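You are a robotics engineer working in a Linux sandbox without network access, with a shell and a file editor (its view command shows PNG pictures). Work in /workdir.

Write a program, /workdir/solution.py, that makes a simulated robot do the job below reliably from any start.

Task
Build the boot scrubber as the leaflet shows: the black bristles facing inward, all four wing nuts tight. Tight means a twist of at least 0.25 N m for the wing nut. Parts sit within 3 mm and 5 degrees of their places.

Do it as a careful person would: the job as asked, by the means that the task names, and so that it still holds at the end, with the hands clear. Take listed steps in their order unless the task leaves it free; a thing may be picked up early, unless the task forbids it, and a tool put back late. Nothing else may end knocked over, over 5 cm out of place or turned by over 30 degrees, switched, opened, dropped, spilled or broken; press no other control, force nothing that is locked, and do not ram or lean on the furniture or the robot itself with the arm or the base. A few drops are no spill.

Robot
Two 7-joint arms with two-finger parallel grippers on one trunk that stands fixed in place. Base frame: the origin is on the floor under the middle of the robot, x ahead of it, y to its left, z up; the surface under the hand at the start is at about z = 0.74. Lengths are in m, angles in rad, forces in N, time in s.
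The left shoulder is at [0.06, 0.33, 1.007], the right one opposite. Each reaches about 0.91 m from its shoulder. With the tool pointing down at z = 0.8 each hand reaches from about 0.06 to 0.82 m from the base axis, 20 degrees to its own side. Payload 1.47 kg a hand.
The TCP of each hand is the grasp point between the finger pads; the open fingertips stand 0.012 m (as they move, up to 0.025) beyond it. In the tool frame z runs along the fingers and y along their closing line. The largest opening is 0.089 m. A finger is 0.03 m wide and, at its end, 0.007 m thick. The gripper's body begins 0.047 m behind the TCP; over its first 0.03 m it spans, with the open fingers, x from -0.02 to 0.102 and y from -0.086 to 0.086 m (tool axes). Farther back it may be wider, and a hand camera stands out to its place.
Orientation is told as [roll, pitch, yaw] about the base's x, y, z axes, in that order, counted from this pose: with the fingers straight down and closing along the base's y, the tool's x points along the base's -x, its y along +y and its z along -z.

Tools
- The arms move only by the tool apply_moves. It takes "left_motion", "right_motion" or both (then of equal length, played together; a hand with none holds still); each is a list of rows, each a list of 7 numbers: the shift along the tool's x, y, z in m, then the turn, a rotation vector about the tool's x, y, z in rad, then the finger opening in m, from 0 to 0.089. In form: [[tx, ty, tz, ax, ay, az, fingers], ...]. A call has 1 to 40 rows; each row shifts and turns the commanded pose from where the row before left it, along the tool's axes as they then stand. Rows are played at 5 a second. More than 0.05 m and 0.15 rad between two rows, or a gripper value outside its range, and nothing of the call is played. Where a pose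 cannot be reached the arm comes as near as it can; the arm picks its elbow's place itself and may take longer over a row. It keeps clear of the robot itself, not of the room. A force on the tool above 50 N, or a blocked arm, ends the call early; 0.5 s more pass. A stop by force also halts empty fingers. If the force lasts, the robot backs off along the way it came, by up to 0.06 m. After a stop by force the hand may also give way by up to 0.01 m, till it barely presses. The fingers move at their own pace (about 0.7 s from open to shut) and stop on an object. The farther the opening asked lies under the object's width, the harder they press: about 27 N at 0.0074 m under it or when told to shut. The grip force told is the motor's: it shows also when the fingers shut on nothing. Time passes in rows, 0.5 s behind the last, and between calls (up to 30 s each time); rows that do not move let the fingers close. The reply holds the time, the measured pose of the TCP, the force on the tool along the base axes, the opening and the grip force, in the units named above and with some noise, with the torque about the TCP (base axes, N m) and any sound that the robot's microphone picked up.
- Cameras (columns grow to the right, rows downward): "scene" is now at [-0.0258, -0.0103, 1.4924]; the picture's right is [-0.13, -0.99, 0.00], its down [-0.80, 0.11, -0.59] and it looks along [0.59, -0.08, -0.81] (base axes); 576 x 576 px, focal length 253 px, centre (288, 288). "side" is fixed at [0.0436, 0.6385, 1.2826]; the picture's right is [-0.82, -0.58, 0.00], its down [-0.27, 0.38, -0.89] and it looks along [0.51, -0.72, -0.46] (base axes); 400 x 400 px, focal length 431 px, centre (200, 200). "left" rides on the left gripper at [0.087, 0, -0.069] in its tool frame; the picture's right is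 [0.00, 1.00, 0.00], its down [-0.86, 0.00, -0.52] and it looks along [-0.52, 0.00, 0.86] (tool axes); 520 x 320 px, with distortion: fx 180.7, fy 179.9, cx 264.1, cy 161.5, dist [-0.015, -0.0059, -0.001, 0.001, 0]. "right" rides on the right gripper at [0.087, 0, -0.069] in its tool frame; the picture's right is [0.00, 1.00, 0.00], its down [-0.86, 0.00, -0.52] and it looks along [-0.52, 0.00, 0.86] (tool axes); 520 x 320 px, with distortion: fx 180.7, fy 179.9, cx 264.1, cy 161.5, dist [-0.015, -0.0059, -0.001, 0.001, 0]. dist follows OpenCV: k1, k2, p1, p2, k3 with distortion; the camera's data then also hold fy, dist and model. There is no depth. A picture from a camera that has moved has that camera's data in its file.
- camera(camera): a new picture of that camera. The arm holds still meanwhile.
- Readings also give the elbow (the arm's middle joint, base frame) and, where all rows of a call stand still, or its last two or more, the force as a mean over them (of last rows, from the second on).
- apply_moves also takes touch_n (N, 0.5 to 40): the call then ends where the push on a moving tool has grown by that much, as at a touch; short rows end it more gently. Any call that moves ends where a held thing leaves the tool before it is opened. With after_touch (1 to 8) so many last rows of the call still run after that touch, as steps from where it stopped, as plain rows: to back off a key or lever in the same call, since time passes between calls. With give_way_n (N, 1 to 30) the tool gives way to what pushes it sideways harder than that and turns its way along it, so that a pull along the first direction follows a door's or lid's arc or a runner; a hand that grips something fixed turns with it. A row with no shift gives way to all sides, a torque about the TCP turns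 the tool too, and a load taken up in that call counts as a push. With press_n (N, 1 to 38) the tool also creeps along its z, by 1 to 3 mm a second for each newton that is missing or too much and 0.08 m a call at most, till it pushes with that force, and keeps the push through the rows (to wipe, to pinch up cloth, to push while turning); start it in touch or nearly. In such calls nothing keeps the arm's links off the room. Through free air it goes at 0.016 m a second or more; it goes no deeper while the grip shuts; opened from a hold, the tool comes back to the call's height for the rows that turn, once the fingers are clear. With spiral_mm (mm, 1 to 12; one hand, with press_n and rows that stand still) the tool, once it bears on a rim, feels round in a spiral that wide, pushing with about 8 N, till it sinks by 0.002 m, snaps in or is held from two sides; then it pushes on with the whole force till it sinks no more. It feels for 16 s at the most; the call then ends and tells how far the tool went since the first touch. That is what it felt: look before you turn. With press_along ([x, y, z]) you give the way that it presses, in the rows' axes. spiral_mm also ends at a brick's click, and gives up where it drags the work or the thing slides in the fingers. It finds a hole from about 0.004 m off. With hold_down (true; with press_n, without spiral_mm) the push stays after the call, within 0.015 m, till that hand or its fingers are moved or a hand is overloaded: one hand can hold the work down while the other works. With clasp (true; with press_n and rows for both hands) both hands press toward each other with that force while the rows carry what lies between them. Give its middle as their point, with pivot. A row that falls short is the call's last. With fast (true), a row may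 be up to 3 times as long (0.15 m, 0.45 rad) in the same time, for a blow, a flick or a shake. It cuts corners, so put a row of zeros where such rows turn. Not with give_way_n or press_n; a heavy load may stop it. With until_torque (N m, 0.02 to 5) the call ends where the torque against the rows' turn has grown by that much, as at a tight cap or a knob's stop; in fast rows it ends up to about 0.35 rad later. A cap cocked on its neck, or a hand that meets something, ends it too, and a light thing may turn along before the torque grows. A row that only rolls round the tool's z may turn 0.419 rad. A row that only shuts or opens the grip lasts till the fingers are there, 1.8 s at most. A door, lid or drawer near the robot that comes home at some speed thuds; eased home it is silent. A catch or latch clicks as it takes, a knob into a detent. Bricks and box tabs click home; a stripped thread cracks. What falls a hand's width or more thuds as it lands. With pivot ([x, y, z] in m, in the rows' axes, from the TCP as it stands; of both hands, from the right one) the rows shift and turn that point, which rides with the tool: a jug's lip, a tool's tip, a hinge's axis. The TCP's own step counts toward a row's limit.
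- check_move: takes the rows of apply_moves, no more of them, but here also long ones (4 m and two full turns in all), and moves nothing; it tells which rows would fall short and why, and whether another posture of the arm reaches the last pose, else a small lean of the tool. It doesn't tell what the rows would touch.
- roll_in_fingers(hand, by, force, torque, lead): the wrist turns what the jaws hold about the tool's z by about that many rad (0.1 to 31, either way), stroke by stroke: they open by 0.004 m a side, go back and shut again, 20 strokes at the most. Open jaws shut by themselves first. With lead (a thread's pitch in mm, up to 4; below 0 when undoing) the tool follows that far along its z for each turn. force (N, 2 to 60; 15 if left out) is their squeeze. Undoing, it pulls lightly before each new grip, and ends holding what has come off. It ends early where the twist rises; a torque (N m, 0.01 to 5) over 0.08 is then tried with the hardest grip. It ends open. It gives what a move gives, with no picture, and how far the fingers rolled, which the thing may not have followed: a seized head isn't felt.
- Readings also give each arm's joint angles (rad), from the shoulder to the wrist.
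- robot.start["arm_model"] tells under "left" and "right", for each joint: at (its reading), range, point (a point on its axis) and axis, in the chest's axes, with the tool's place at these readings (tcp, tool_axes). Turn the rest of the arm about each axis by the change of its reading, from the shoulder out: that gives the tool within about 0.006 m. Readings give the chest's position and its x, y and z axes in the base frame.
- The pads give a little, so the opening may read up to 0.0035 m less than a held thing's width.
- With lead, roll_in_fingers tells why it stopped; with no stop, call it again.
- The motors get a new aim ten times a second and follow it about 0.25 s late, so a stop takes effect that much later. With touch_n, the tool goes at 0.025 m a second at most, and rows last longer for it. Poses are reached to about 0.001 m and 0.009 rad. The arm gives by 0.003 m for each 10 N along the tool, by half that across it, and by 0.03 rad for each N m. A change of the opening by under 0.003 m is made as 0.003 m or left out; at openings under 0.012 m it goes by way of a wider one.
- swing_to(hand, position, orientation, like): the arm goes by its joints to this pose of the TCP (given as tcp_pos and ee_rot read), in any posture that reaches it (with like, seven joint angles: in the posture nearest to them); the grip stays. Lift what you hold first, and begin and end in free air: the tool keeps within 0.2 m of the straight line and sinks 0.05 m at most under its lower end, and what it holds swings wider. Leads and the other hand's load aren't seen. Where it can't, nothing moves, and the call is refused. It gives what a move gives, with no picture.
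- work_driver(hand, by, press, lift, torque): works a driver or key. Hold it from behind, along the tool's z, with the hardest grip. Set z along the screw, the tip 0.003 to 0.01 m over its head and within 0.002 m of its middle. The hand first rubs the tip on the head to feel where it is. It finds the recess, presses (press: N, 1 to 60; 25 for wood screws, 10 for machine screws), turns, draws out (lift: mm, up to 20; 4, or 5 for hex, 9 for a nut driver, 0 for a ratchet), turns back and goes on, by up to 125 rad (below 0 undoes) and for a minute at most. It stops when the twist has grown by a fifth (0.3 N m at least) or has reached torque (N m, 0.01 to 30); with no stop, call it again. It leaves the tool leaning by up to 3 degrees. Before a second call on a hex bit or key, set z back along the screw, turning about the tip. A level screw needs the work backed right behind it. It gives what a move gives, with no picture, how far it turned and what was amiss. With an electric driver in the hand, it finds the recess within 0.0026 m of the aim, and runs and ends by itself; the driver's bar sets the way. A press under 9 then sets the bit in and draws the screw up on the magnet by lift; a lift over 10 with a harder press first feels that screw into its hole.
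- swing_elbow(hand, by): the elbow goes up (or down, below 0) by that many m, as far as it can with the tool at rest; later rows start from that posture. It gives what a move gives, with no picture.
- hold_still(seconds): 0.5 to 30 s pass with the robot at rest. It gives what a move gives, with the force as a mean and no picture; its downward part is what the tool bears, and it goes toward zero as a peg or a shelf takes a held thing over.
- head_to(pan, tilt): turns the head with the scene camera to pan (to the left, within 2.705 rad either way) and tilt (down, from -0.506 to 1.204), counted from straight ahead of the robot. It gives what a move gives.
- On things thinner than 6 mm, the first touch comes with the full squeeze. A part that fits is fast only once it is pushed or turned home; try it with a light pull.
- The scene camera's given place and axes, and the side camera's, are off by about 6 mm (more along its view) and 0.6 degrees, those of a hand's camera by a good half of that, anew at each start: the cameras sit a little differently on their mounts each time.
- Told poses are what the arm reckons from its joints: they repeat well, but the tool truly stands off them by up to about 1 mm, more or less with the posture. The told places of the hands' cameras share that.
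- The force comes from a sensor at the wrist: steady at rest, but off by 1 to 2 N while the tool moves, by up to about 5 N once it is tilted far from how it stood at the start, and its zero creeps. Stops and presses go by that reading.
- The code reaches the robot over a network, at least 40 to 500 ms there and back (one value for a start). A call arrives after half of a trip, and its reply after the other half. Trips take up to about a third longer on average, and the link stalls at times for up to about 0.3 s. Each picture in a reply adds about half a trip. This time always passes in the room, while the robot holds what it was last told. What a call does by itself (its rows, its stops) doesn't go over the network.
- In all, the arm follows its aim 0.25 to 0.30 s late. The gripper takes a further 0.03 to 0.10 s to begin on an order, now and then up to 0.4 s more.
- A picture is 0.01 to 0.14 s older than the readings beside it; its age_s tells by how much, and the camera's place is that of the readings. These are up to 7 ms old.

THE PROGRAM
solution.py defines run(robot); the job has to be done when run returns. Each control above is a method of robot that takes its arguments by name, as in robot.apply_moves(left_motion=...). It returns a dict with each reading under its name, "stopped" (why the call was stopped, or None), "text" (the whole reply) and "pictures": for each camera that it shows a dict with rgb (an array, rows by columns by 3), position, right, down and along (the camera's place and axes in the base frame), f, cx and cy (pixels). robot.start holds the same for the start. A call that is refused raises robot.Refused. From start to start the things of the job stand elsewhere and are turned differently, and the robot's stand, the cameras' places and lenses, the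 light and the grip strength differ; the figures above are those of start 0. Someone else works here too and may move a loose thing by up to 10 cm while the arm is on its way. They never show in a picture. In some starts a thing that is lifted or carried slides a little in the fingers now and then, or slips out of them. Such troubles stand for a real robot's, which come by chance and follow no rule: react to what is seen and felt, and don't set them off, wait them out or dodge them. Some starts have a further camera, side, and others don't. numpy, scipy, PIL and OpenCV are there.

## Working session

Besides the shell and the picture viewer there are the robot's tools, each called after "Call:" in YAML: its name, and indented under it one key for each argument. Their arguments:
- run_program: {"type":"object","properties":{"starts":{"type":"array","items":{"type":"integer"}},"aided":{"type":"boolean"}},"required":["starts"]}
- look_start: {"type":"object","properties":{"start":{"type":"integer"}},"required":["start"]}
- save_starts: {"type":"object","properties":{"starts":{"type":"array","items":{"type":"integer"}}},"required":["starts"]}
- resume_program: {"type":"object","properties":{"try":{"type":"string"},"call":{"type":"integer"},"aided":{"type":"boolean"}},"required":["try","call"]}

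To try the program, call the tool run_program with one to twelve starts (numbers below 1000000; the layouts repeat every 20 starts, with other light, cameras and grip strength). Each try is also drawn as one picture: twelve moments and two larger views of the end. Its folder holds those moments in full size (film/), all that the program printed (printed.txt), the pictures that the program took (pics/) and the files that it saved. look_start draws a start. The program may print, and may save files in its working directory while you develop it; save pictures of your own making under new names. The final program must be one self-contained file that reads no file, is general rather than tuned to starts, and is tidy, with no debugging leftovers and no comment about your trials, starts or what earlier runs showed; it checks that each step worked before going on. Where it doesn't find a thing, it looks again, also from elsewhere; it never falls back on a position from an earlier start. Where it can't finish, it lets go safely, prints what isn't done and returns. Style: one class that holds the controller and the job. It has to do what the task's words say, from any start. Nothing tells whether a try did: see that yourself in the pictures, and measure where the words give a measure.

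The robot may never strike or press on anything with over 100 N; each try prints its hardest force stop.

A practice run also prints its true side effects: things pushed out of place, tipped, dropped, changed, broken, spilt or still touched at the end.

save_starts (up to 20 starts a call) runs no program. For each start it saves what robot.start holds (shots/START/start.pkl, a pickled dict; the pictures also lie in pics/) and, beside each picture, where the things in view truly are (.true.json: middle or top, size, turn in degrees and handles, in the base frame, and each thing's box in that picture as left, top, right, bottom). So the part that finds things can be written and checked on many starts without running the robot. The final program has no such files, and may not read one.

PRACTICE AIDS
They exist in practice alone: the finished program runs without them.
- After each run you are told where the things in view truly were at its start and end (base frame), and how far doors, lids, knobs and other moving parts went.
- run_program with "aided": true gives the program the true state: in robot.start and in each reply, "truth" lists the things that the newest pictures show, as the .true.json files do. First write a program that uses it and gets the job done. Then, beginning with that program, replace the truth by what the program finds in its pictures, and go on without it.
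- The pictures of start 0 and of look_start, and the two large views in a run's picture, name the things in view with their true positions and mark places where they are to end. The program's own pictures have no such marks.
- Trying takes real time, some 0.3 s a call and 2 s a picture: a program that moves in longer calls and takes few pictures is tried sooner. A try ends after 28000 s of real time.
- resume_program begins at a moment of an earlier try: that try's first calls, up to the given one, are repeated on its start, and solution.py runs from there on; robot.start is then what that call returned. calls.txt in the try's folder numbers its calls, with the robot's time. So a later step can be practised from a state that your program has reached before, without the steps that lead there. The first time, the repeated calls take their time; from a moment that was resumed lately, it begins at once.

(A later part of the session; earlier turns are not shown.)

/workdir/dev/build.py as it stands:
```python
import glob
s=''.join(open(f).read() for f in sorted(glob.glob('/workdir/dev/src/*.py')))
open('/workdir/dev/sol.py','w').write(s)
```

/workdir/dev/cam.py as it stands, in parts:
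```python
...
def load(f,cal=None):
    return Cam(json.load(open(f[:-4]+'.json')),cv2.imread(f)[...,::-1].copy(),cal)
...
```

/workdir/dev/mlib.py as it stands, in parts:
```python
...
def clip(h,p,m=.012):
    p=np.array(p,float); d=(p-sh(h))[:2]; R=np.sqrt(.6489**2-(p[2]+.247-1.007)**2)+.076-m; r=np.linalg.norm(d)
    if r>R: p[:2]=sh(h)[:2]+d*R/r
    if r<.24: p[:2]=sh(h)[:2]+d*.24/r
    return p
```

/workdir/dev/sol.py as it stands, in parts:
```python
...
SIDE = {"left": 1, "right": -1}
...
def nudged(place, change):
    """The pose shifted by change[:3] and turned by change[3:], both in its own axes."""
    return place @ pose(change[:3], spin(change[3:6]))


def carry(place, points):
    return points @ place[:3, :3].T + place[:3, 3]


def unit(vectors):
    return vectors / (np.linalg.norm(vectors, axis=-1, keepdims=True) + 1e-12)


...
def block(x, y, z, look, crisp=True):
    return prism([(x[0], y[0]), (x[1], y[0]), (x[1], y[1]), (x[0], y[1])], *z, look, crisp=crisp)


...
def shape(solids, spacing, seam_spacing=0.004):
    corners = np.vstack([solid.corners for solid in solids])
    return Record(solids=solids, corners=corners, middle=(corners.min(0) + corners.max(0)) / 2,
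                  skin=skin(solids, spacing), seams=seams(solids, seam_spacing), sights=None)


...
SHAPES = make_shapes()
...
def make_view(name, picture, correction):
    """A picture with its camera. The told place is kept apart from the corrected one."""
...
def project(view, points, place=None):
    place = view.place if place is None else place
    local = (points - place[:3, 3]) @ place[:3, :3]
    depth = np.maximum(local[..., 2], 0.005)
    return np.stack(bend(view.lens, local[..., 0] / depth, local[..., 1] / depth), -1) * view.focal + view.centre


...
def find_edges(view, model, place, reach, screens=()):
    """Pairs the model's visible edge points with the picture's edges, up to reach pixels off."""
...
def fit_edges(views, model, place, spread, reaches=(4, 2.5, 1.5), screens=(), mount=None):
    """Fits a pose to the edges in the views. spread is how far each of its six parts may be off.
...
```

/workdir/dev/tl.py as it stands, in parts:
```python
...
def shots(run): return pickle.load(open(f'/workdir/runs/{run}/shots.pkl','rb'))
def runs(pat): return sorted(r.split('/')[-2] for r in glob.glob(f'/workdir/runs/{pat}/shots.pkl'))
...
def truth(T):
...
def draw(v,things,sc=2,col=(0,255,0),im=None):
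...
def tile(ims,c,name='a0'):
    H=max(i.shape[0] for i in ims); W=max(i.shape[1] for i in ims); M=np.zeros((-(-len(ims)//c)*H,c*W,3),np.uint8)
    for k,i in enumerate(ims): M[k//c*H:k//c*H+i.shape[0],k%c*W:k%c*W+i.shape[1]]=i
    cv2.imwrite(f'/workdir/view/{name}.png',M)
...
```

View /workdir/view/a0.png

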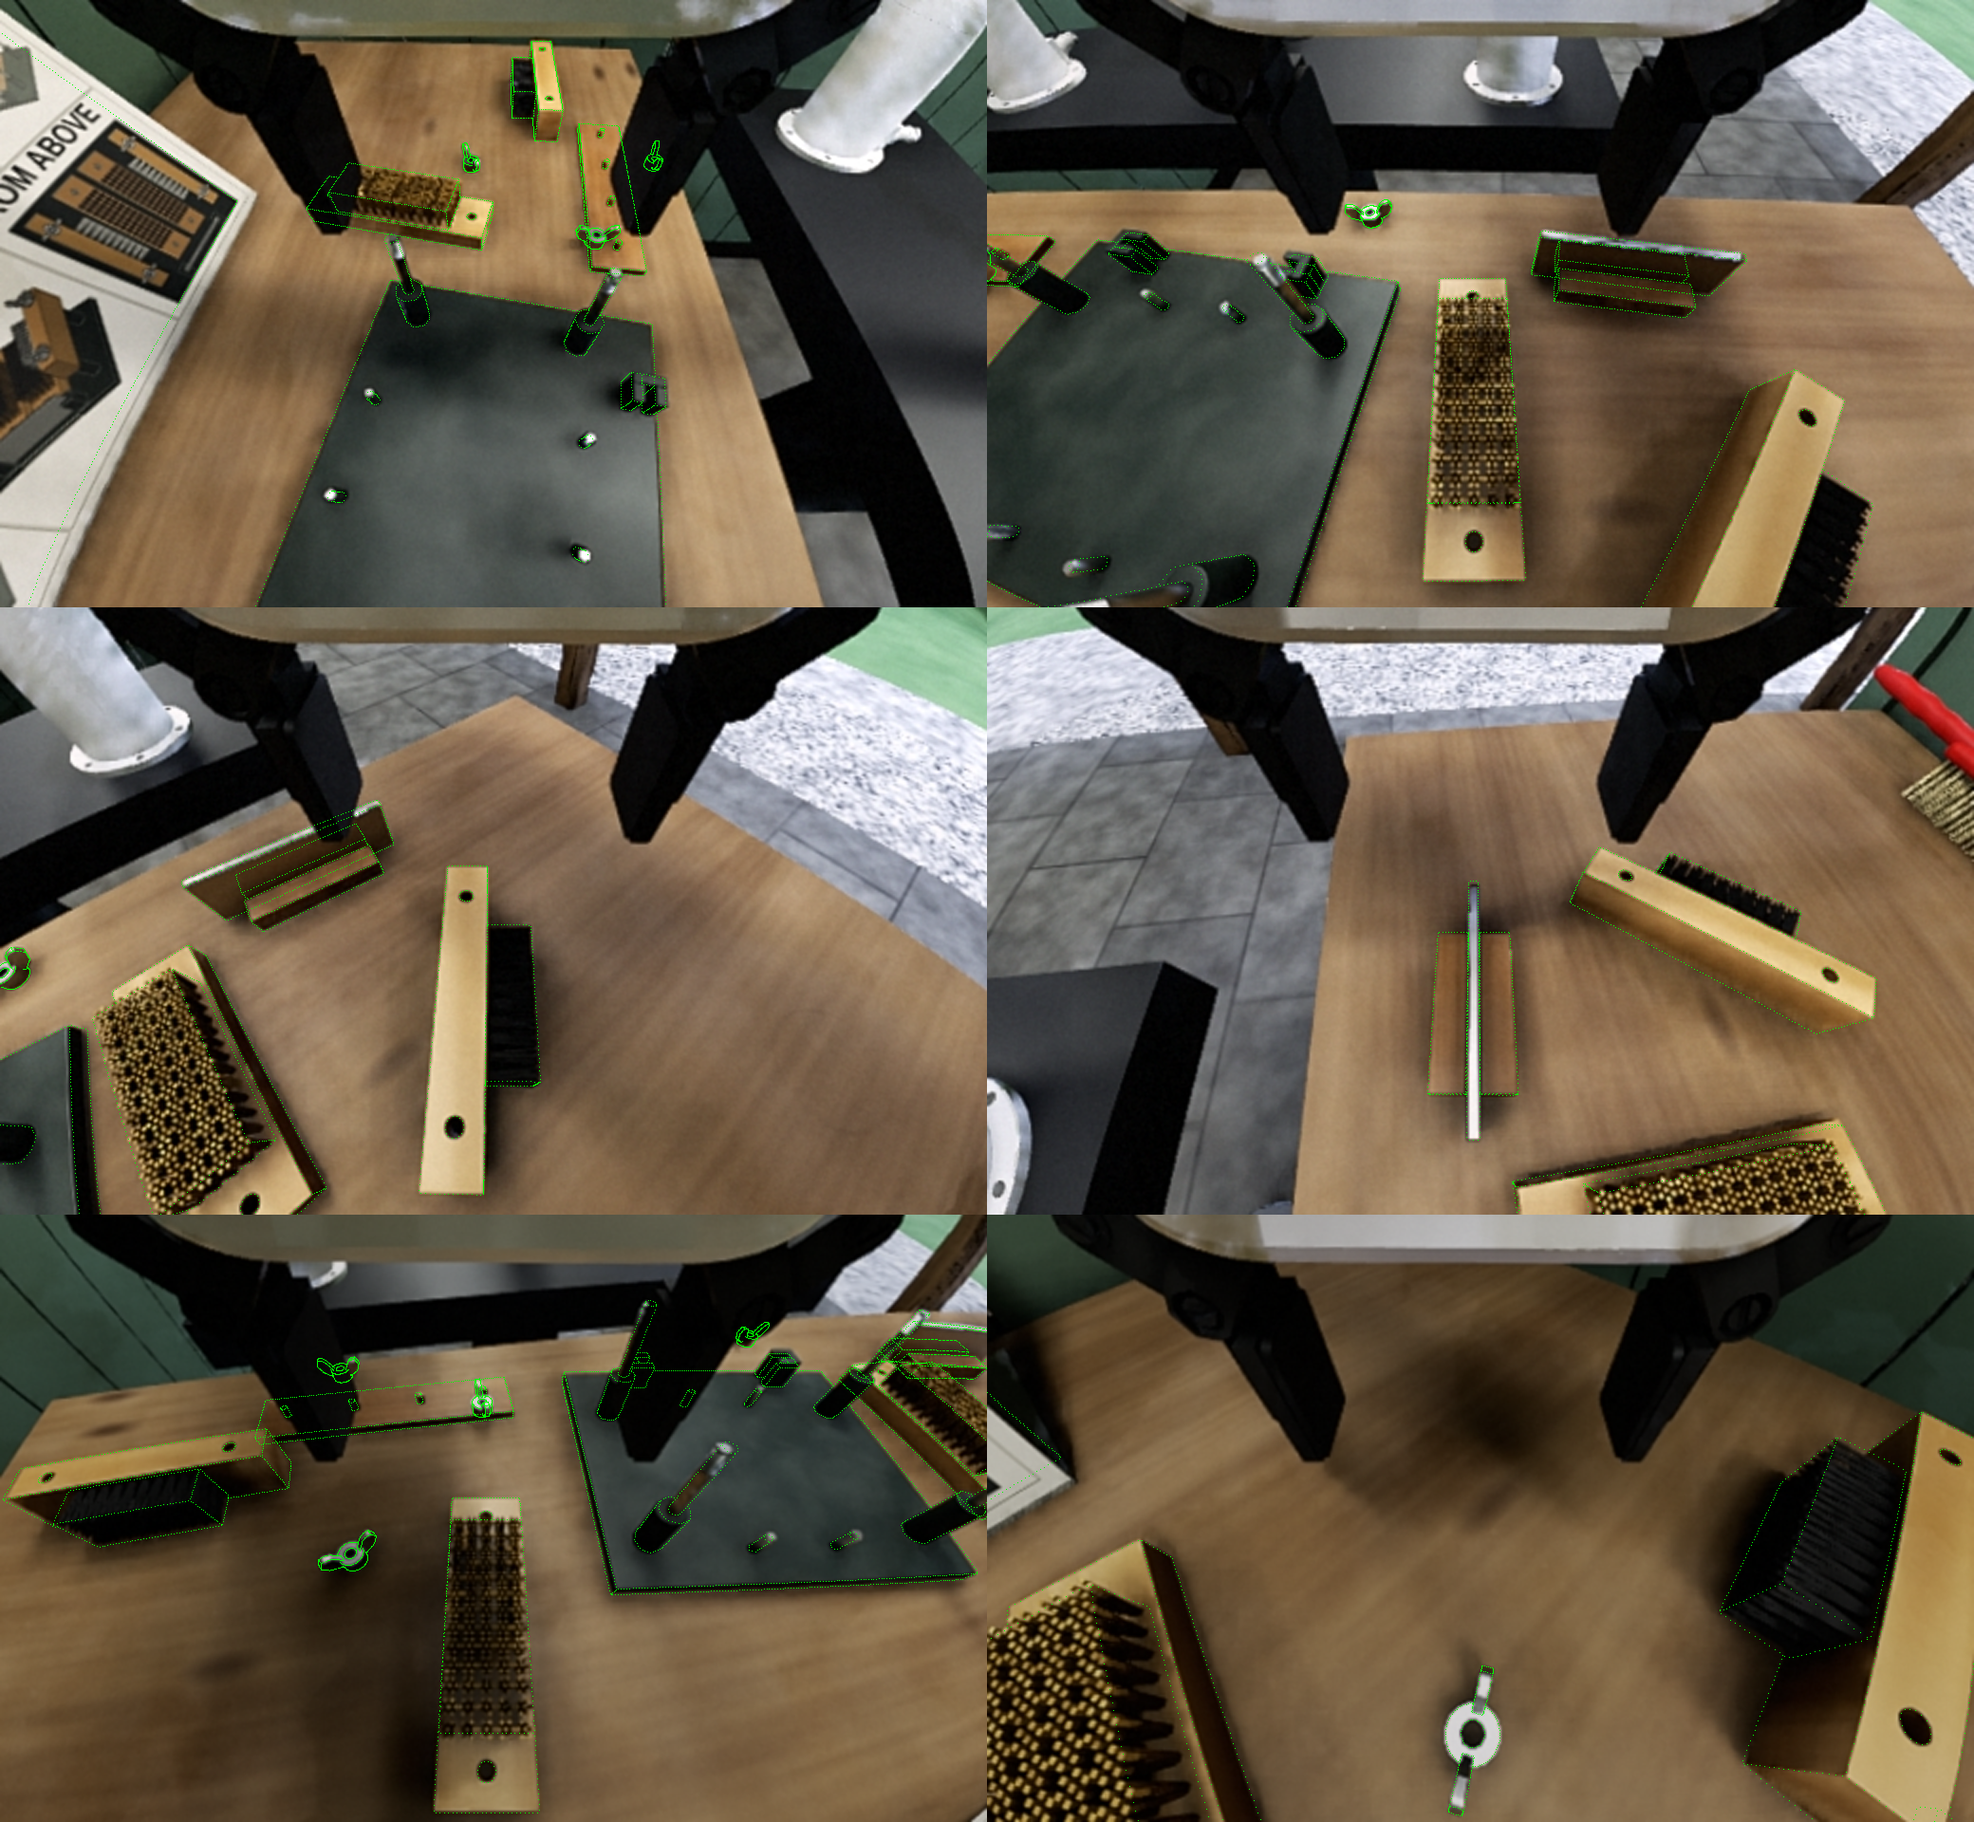

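```bash
cd /workdir/dev; cat > t_glob.py <<'E'
from tl import *
C=pickle.load(open('cal.pkl','rb')); R=[]
def getv(r,h,S,tags=None):
    V=[make_view(h,s['pic'],C[r,h][0]) for s in S if s['cam']==h and (tags is None or s['tag'] in tags)]
    for v in V: v.blind[188:,60:200]=1; v.blind[188:,320:470]=1; v.blind[285:]=1
    return V
if __name__=='__main__':
 for r in runs('007*'):
    S=shots(r); T=[t for t in truth(S[0]['truth']) if t.kind not in('frame','leaflet')]
    for h in SIDE:
        c,P=C[r,h]; E=[find_edges(v,SHAPES['frame'],P,2,T) for v in getv(r,h,S)]; E=[e for e in E if e and len(e.points)>40]; n=len(E)
        def res(x,sep=False):
            out=[]
            for i,e in enumerate(E):
                v=Record(**vars(e.view)); v.focal=v.focal*(1+x[9]*1e-3); v.centre=v.centre+x[10:12]
                p=e.points.copy(); p[:,0]=(p[:,0]+.0125)*(1+x[12]/225)-.0125; p[:,1]*=1+x[13]/270; low=p[:,2]<.001
                pl=nudged(nudged(v.told,c+x[:6]*1e-3),x[16+6*i:22+6*i]*1e-3)
                out.append((((project(v,carry(nudged(P,np.r_[x[6:8],0,0,0,x[8]]*1e-3),p),pl)-e.pixels)*e.across).sum(1)+e.rising*(x[14]*low+x[15]*~low))*e.weight)
            if sep: return np.concatenate(out)
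            return np.concatenate(out+[x[16:]*np.tile([1,1,1,.5,.5,.5],n)*2,x[:16]*.01,x[12:14]*float(sys.argv[1])])
        x=least_squares(res,np.zeros(16+6*n),loss='soft_l1',f_scale=.3).x
        print(r,h[0],n,(c*1e3+x[:6]).round(1),'f,c',x[9:12],'dim',x[12:14],'bias',x[14:16],'rms',np.median(abs(res(x,True))).round(2),'pv',x[16:].reshape(-1,6).std(0)); R.append(np.r_[c*1e3+x[:6],x[9:16]])
 print(np.mean(R,0),np.std(R,0))
E
python t_glob.py 100 | cut -c1-200
```

```text
007_start20 l 7 [-4.7 -0.8  5.7  7.4  5.8  6.3] f,c [-13.61  -0.03  -2.02] dim [ 0. -0.] bias [-1.2  -0.11] rms 0.12 pv [0.21 0.34 0.4  0.11 0.33 0.33]
007_start20 r 10 [ 1.7 -0.4  0.4  0.4 -0.  -2. ] f,c [ 0.61 -0.33 -0.22] dim [-0. -0.] bias [ 0.59 -0.41] rms 0.13 pv [1.09 0.61 0.5  0.21 1.08 0.25]
007_start21 l 7 [ 3.3  0.8  4.8  4.8 -5.7  0.6] f,c [-3.7   0.04 -0.7 ] dim [ 0. -0.] bias [-0.97 -0.29] rms 0.14 pv [0.12 0.11 0.13 0.07 0.38 0.12]
007_start21 r 11 [ 0.1  0.8  5.9 -8.8  4.1  0.2] f,c [ 6.02 -0.11  1.32] dim [-0.  0.] bias [-0.69 -0.16] rms 0.15 pv [0.29 0.3  0.17 0.12 0.27 0.35]
007_start22 l 8 [ 0.9 -1.3  0.1 -4.2 -0.2 -2.6] f,c [-8.06 -0.01 -0.24] dim [ 0. -0.] bias [-0.91  0.03] rms 0.13 pv [0.21 0.19 0.13 0.2  0.05 0.2 ]
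007_start22 r 7 [-1.   3.1  5.1  3.8 -6.8  0.6] f,c [-13.74  -0.14  -2.52] dim [ 0. -0.] bias [-1.06 -0.04] rms 0.13 pv [0.15 0.43 0.13 0.37 0.17 0.16]
007_start23 l 7 [ 0.3 -1.8 -1.5 -2.5 -5.1 -2.8] f,c [-6.8  -0.94 -1.49] dim [ 0. -0.] bias [-1.23 -0.29] rms 0.14 pv [0.04 0.19 0.31 0.33 0.16 0.14]
007_start23 r 10 [-4.4  3.6  3.1 -3.2 -1.9  2.4] f,c [ 0.26 -0.01  0.22] dim [ 0. -0.] bias [-0.91 -0.07] rms 0.12 pv [0.32 0.44 0.22 0.42 0.12 0.23]
007_start25 l 5 [ 3.7  2.9  7.   3.8  5.5 -2.2] f,c [-20.51   0.59  -1.66] dim [ 0. -0.] bias [-1.25  0.26] rms 0.14 pv [0.05 0.09 0.24 0.38 0.09 0.11]
007_start25 r 9 [-3.5 -0.5  6.   7.   4.1  4.3] f,c [-5.51 -0.23 -1.1 ] dim [ 0. -0.] bias [-0.68 -0.37] rms 0.14 pv [0.27 0.32 0.3  0.39 0.38 0.31]
007_start27 l 8 [ 1.7 -4.   0.5 -0.6 -0.8  4.5] f,c [-10.05  -0.85  -1.61] dim [ 0. -0.] bias [-0.95  0.07] rms 0.15 pv [0.13 0.16 0.16 0.22 0.45 0.45]
007_start27 r 10 [-0.2 -0.9 -1.2 -1.5  2.6  0.1] f,c [ 0.18  0.6  -0.02] dim [ 0. -0.] bias [-1.12 -0.3 ] rms 0.13 pv [0.49 0.29 0.25 0.4  0.12 0.16]
007_start28 l 6 [-1.1  0.9 -8.3  4.3 10.4 -1.8] f,c [-5.04 -0.18 -0.8 ] dim [ 0. -0.] bias [-0.91  0.13] rms 0.13 pv [0.31 0.14 0.11 0.15 0.17 0.25]
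007_start28 r 7 [ 3.5  3.7  4.4 -2.8  1.9 -3.8] f,c [5.14 0.32 0.39] dim [ 0. -0.] bias [-0.7  -0.19] rms 0.13 pv [0.03 0.22 0.08 0.18 0.68 0.98]
007_start32 l 7 [ 1.8 -0.8  2.8 -4.2 -0.5 -2.6] f,c [ 9.64 -0.17  1.14] dim [ 0. -0.] bias [-0.88 -0.49] rms 0.13 pv [0.1  0.07 0.31 0.05 0.13 0.15]
007_start32 r 7 [-3.7  0.  -2.3 -5.7  0.5  1.8] f,c [-1.29 -0.12  0.5 ] dim [ 0. -0.] bias [-0.34  0.03] rms 0.13 pv [0.14 0.23 0.49 0.23 0.18 0.08]
007_start33 l 7 [ 2.6 -1.2  5.1  7.3 -4.8  6.1] f,c [-6.34 -0.26 -1.05] dim [ 0. -0.] bias [-0.66  0.06] rms 0.14 pv [0.25 0.2  0.3  0.36 0.12 0.19]
007_start33 r 7 [-2.8  3.3  6.3  7.8 11.   0.3] f,c [-4.37  2.08 -1.66] dim [ 0. -0.] bias [-0.46 -0.83] rms 0.13 pv [0.1  0.57 0.4  0.23 0.14 0.1 ]
007_start34 l 6 [2.4 1.7 3.  1.7 2.9 1.3] f,c [-15.67  -0.62  -2.09] dim [ 0. -0.] bias [-0.8  -0.17] rms 0.13 pv [0.24 0.25 0.44 0.8  0.2  0.1 ]
007_start34 r 9 [-3.2 -1.8 -3.3 -2.6 -3.6  1.8] f,c [-2.16 -0.31  0.09] dim [ 0. -0.] bias [-0.67  0.19] rms 0.15 pv [0.29 0.26 0.23 0.2  0.17 0.32]
007_start36 l 6 [ 0.1 -1.8  5.7  2.  -0.3 -0.3] f,c [-11.24  -0.04  -1.12] dim [ 0. -0.] bias [-0.65  0.13] rms 0.13 pv [0.13 0.1  0.15 0.16 0.11 0.15]
007_start36 r 7 [-4.1 -0.8  8.8  4.  -4.7 -2. ] f,c [-14.51   0.78  -1.54] dim [ 0. -0.] bias [-1.2  -0.32] rms 0.12 pv [0.36 0.43 0.28 0.25 0.15 0.12]
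007_start37 l 5 [-4.6  2.4  2.2  4.4 -0.3 -4.6] f,c [-20.29  -0.34  -1.68] dim [-0. -0.] bias [-1.01  0.21] rms 0.15 pv [0.29 0.19 0.06 0.26 0.08 0.17]
007_start37 r 8 [-1.   2.2  3.2 12.  -1.9  7.9] f,c [-16.69   0.4   -1.05] dim [-0.  0.] bias [-1.07 -0.06] rms 0.17 pv [0.26 0.33 0.34 0.12 0.15 0.15]
[-0.51  0.39  2.65  1.43  0.5   0.56 -6.57  0.01 -0.79  0.   -0.   -0.82 -0.12] [2.74 2.03 3.86 5.01 4.6  3.28 8.   0.59 1.02 0.   0.   0.38 0.25]
```

```bash
cd /workdir/dev; cat > t_z.py <<'E'
from t_glob import *
ims=[]
for r,h in(('007_start22','left'),('007_start33','right'),('007_start25','right'),('007_start36','left')):
    S=shots(r); c,P=C[r,h]; V=getv(r,h,S,('cal',)); v=V[2]
    for p in [(74,31,28),(-74,31,28),(65,104,100),(65,-104,100),(-65,-104,100),(-110,70,30),(100,0,6),(-125,0,6),(0,135,6)]:
        for v in V[::-1]:
            u=project(v,carry(P,np.array(p)/1e3)); x,y=u.astype(int)
            if 20<x<500 and 20<y<230 and not v.blind[y,x]: break
        x=np.clip(x,18,500); y=np.clip(y,18,300)
        w=Record(**vars(v)); w.rgb=(v.rgb[y-18:y+18,x-18:x+18]/255)**.7*255; w.centre=v.centre-[x-18,y-18]
        ims.append(draw(w,[Record(kind='frame',place=P)],6))
tile(ims,9)
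E
python t_z.py
```

```text
(no output)
```

View /workdir/view/a0.png

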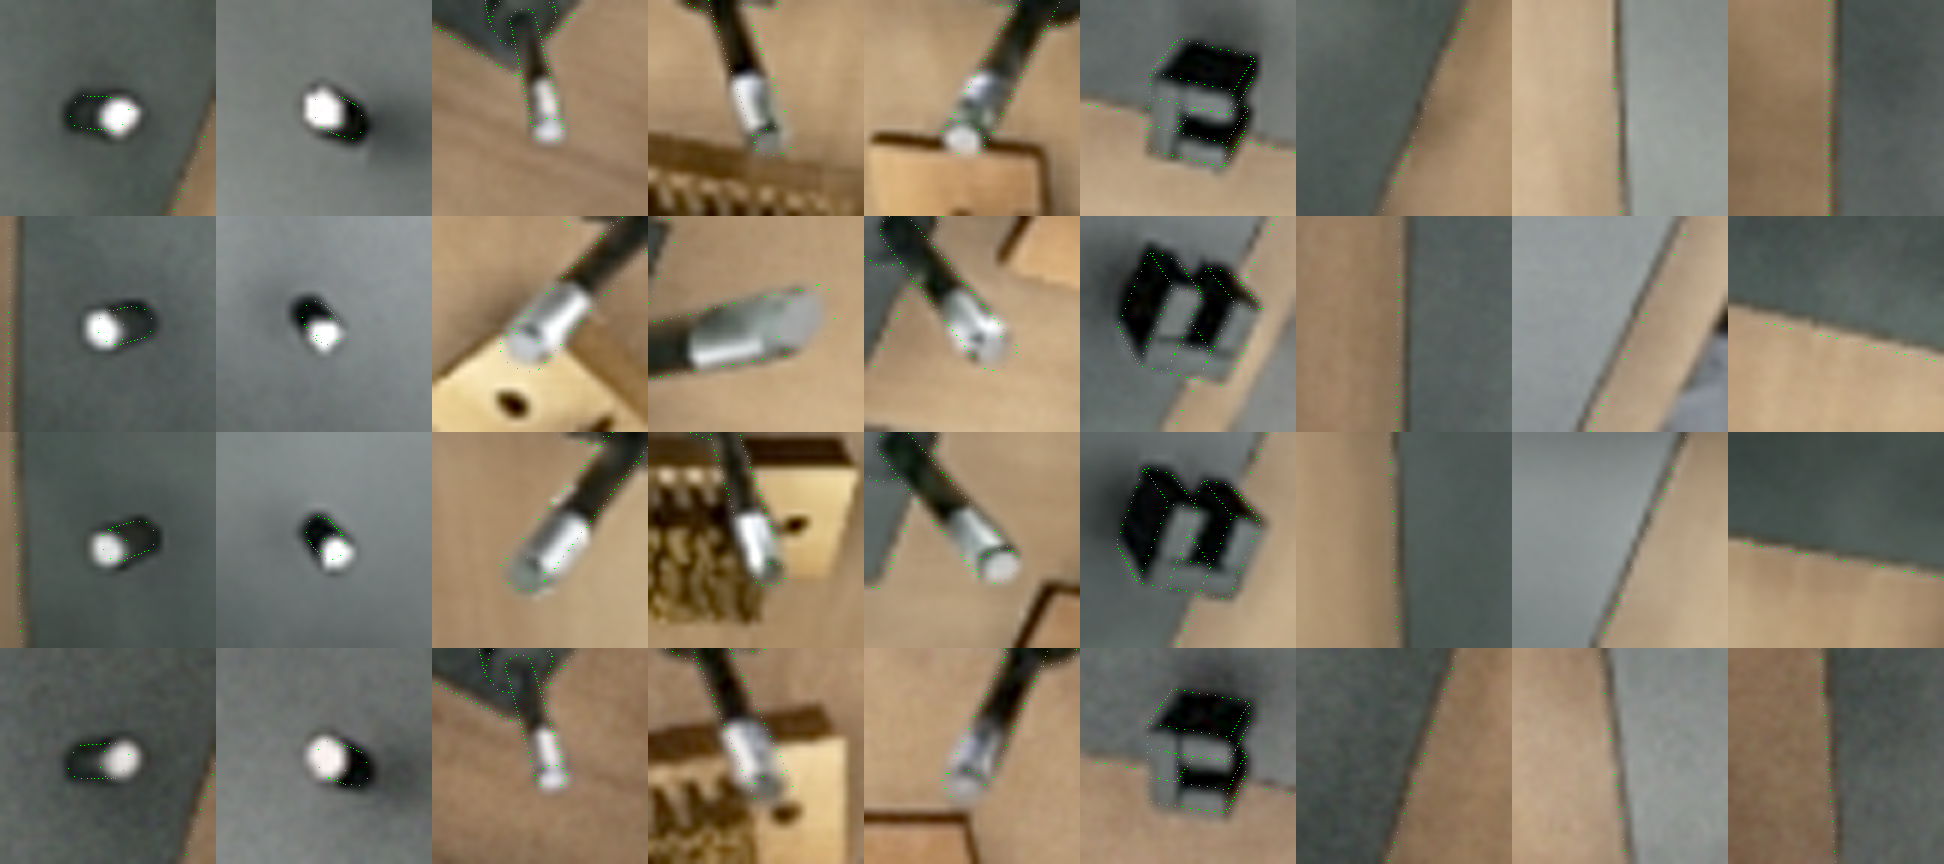

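```bash
cd /workdir/dev; cat > t_glob2.py <<'E'
from t_glob import *
import scipy.sparse as sp
both=(-1,1)
fr=[block((-125,100),(-135,135),(0,12),PLATE)]
for a,b in itertools.product(both,both):
    fr+=[rod(74*a,31*b,3,(12,28),METAL,True,24),rod(65*a,104.5*b,10,(12,52),PLATE,True,24),rod(65*a,104.5*b,3.5,(52,108),METAL,True,24),
         block(sorted((-110.5+4*a,-110.5+11*a)),sorted((60*b,80*b)),(12,34),PLATE)]
fr+=[block((-114.5,-106.5),sorted((72.5*b,80*b)),(12,34),PLATE,False) for b in both]
M=shape(fr,.05,.004)
S_=[]
for so in fr:
    for a,b,one,two in so.edges:
        st,d=so.corners[a],so.corners[b]-so.corners[a]; L=np.linalg.norm(d); n=max(1,round(L/.003))
        if so.crisp: S_+=[(st+d*(i+.5)/n,unit(d),so.normals[one],so.normals[two]) for i in range(n)]
M.seams=np.array(S_)
names='plx0 plx1 ply plz0 plz1 pinx piny pinz pinr studx study studr studz colr colz slot blkz blky'.split()
def basis(p):
    x,y,z=p.T*1e3; B=np.zeros((len(p),3,len(names))); ix=names.index; sx,sy=np.sign(x),np.sign(y)
    plate=(abs(x+125)<.01)|(abs(x-100)<.01)|(abs(abs(y)-135)<.01)
    B[abs(x+125)<.01,0,0]=1; B[abs(x-100)<.01,0,1]=1; m=abs(abs(y)-135)<.01; B[m,1,2]=sy[m]; B[plate&(z<.1),2,3]=1; B[plate&(z>11.9),2,4]=1
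    d=np.c_[x-74*sx,y-31*sy]; pin=np.hypot(*d.T)<3.1; B[pin,0,5]=sx[pin]; B[pin,1,6]=sy[pin]; B[pin&(z>27.9),2,7]=1; B[pin,:2,8]=d[pin]/3
    d=np.c_[x-65*sx,y-104.5*sy]; r=np.hypot(*d.T); st=r<10.1; B[st,0,9]=sx[st]; B[st,1,10]=sy[st]; m=r<3.6; B[m,:2,11]=d[m]/3.5; B[m&(z>107.9),2,12]=1; m=st&~m; B[m,:2,13]=d[m]/10; B[m&(abs(z-52)<.1),2,14]=1
    bl=~plate&(x<-95); B[bl,0,15]=1; B[bl&(z>33.9),2,16]=1; B[bl,1,17]=sy[bl]
    use=plate|(pin&(z>27.9))|(st&(z>13))|(bl&(z>13))
    return B*1e-3,use
Hs=[];gs=[];sets=[]
for r in runs('007*'):
    S=shots(r); T=[t for t in truth(S[0]['truth']) if t.kind not in('frame','leaflet')]
    for h in SIDE:
        c,P=C[r,h]; E=[find_edges(v,M,P,1.7,T) for v in getv(r,h,S)]; E=[e for e in E if e and len(e.points)>150]; n=len(E); J=[];r0=[]
        for i,e in enumerate(E):
            B,use=basis(e.points)
            def f(x):
                v=Record(**vars(e.view)); v.focal=v.focal*(1+x[9]*1e-3); v.centre=v.centre+x[10:12]
                pl=nudged(nudged(v.told,c+x[:6]*1e-3),x[13:19]*1e-3)
                return (((project(v,carry(nudged(P,np.r_[x[6:8],0,0,0,x[8]]*1e-3),e.points+B@x[19:]),pl)-e.pixels)*e.across).sum(1)+e.rising*x[12])*e.weight*use
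            x=np.zeros(19+len(names)); a=f(x); j=np.array([f(x+d*.01)-a for d in np.eye(len(x))]).T*100
            jj=np.zeros((len(a),len(names)+13+6*n)); jj[:,:len(names)]=j[:,19:]; jj[:,len(names):len(names)+13]=j[:,:13]; jj[:,len(names)+13+6*i:len(names)+19+6*i]=j[:,13:19]; J.append(jj); r0.append(a)
        sets.append((r,h,c,np.vstack(J),np.concatenate(r0),n))
G=len(names)
for intr in(100,.03):
    W=[np.ones(len(s[4])) for s in sets]
    for it in range(8):
        H=np.eye(G)*.01; g=np.zeros(G); back=[]
        for (r,h,c,J,a,n),w in zip(sets,W):
            pr=np.r_[np.zeros(G),np.full(9,.01),[intr]*3,.1,np.tile([3,3,3,1.5,1.5,1.5],n)]; A=(J*w[:,None]).T@J+np.diag(pr**2); b=J.T@(w*a)
            K=np.linalg.inv(A[G:,G:]); H+=A[:G,:G]-A[:G,G:]@K@A[G:,:G]; g+=b[:G]-A[:G,G:]@K@b[G:]; back.append((K,A[G:,:G],b[G:]))
        H[0,0]+=1e6; xg=-np.linalg.solve(H,g); X=[]
        for k,(s,(K,A,b)) in enumerate(zip(sets,back)):
            x=np.r_[xg,-K@(b+A@xg)]; e=s[3]@x+s[4]; W[k]=1/(1+(e/.3)**2); X.append(np.r_[s[2]*1e3+x[G:G+6],x[G+9:G+13],x[G+13:].reshape(-1,6).std(0)])
    print(dict(zip(names,xg.round(2).tolist()))); print(np.mean(X,0)); print(np.std(X,0),np.mean([w.mean() for w in W]))
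E
python t_glob2.py
```

```text
{'plx0': 0.0, 'plx1': -0.46, 'ply': -0.46, 'plz0': 2.77, 'plz1': -0.83, 'pinx': 0.38, 'piny': 0.13, 'pinz': 2.12, 'pinr': 0.03, 'studx': 0.03, 'study': 0.47, 'studr': -0.15, 'studz': -0.08, 'colr': -0.39, 'colz': -0.96, 'slot': -0.31, 'blkz': 2.77, 'blky': -0.93}
[-0.5   0.37  0.96 -1.99  0.39  0.71 -0.   -0.   -0.    0.2   0.12  0.12  0.12  0.16  0.14  0.12]
[2.65 2.11 3.73 3.26 3.85 2.91 0.   0.   0.   0.06 0.03 0.04 0.03 0.05 0.04 0.05] 0.6854157831632993
{'plx0': 0.0, 'plx1': -0.45, 'ply': -0.44, 'plz0': 2.95, 'plz1': -0.74, 'pinx': 0.41, 'piny': 0.15, 'pinz': 2.08, 'pinr': 0.04, 'studx': 0.03, 'study': 0.49, 'studr': -0.15, 'studz': -0.25, 'colr': -0.39, 'colz': -0.99, 'slot': -0.34, 'blkz': 2.76, 'blky': -0.91}
[-0.56  0.15  1.76 -0.95  0.27  0.64 -3.19 -0.08 -0.36  0.2   0.1   0.12  0.1   0.16  0.13  0.13]
[2.61 2.08 3.72 3.65 4.01 2.92 1.85 0.2  0.35 0.07 0.04 0.03 0.03 0.05 0.04 0.04] 0.6871058008658739
```

```bash
cd /workdir/dev; sed -i 's/H\[0,0\]+=1e6; //; s/for intr in(100,.03)/for intr in(100,)/; s/(12,28),METAL,True/(12,30),METAL,True/; s/z>27.9/z>29.9/g; s/(12,34)/(12,37)/g; s/z>33.9/z>36.9/; s/104.5/105/g' t_glob2.py; python t_glob2.py
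cat > t_dim.py <<'E'
from t_glob import *
for kind,hx,wy,tz in(('sole brush',74,25,18),('side brush',65,14,40)):
  out=[]
  for r in runs('007*'):
    S=shots(r)
    for s in S:
        if s['tag']!=kind: continue
        h=s['cam']; v=make_view(h,s['pic'],C[r,h][0]); v.blind[188:,60:200]=1; v.blind[188:,320:470]=1
        t=min([t for t in truth(s['truth']) if t.kind==kind],key=lambda t:np.linalg.norm(t.centre-v.place[:3,3]))
        P,sup,_=fit_edges([v],SHAPES[kind],t.place,[.002,.002,.002,0,0,.02]); e=find_edges(v,SHAPES[kind],P,2)
        x,y,z=e.points.T*1e3; hole=np.hypot(abs(x)-hx,y)<5; d=np.c_[x-np.sign(x)*hx,y]
        def f(a):
            p=e.points*1e3; p[hole,0]+=a[0]*np.sign(x[hole]); p[hole,:2]+=a[1]*d[hole]/4.5; m=abs(y)>wy-.1; p[m,1]+=a[2]*np.sign(y[m]); p[hole,1]+=a[3]
            return np.r_[(((project(v,carry(nudged(P,np.r_[a[4:7],0,0,a[7]]*1e-3),p/1e3))-e.pixels)*e.across).sum(1)+.2*e.rising)*e.weight,a*.05]
        a=least_squares(f,np.zeros(8),loss='cauchy',f_scale=.3).x; out.append(np.r_[a[:4],sup,(P[:3,3]-t.place[:3,3])*1e3])
  print(kind,'holex holer halfw holey sup dxyz',np.median(out,0),np.std(out,0))
E
python t_dim.py
```

```text
{'plx0': 0.21, 'plx1': -0.47, 'ply': -0.52, 'plz0': 2.86, 'plz1': -0.73, 'pinx': -0.05, 'piny': -0.06, 'pinz': 1.67, 'pinr': 0.05, 'studx': -0.02, 'study': -0.02, 'studr': -0.15, 'studz': 0.01, 'colr': -0.39, 'colz': -0.91, 'slot': 0.24, 'blkz': 1.39, 'blky': -1.13}
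[-0.47  0.43  1.   -1.88  0.27  0.72 -0.   -0.    0.    0.2   0.1   0.1   0.11  0.15  0.13  0.13]
[2.69 2.12 3.73 3.31 3.68 2.89 0.   0.   0.   0.07 0.04 0.04 0.03 0.05 0.04 0.04] 0.694173747028081
sole brush holex holer halfw holey sup dxyz [-0.06 -0.17  0.07 -0.05  0.89 -0.42 -0.   -0.95] [0.22 0.19 0.09 0.11 0.05 0.68 0.66 0.52]
side brush holex holer halfw holey sup dxyz [-0.05 -0.22  0.22 -0.16  1.   -0.09 -0.15 -0.92] [0.21 0.26 0.2  0.14 0.   0.76 0.84 0.56]
```

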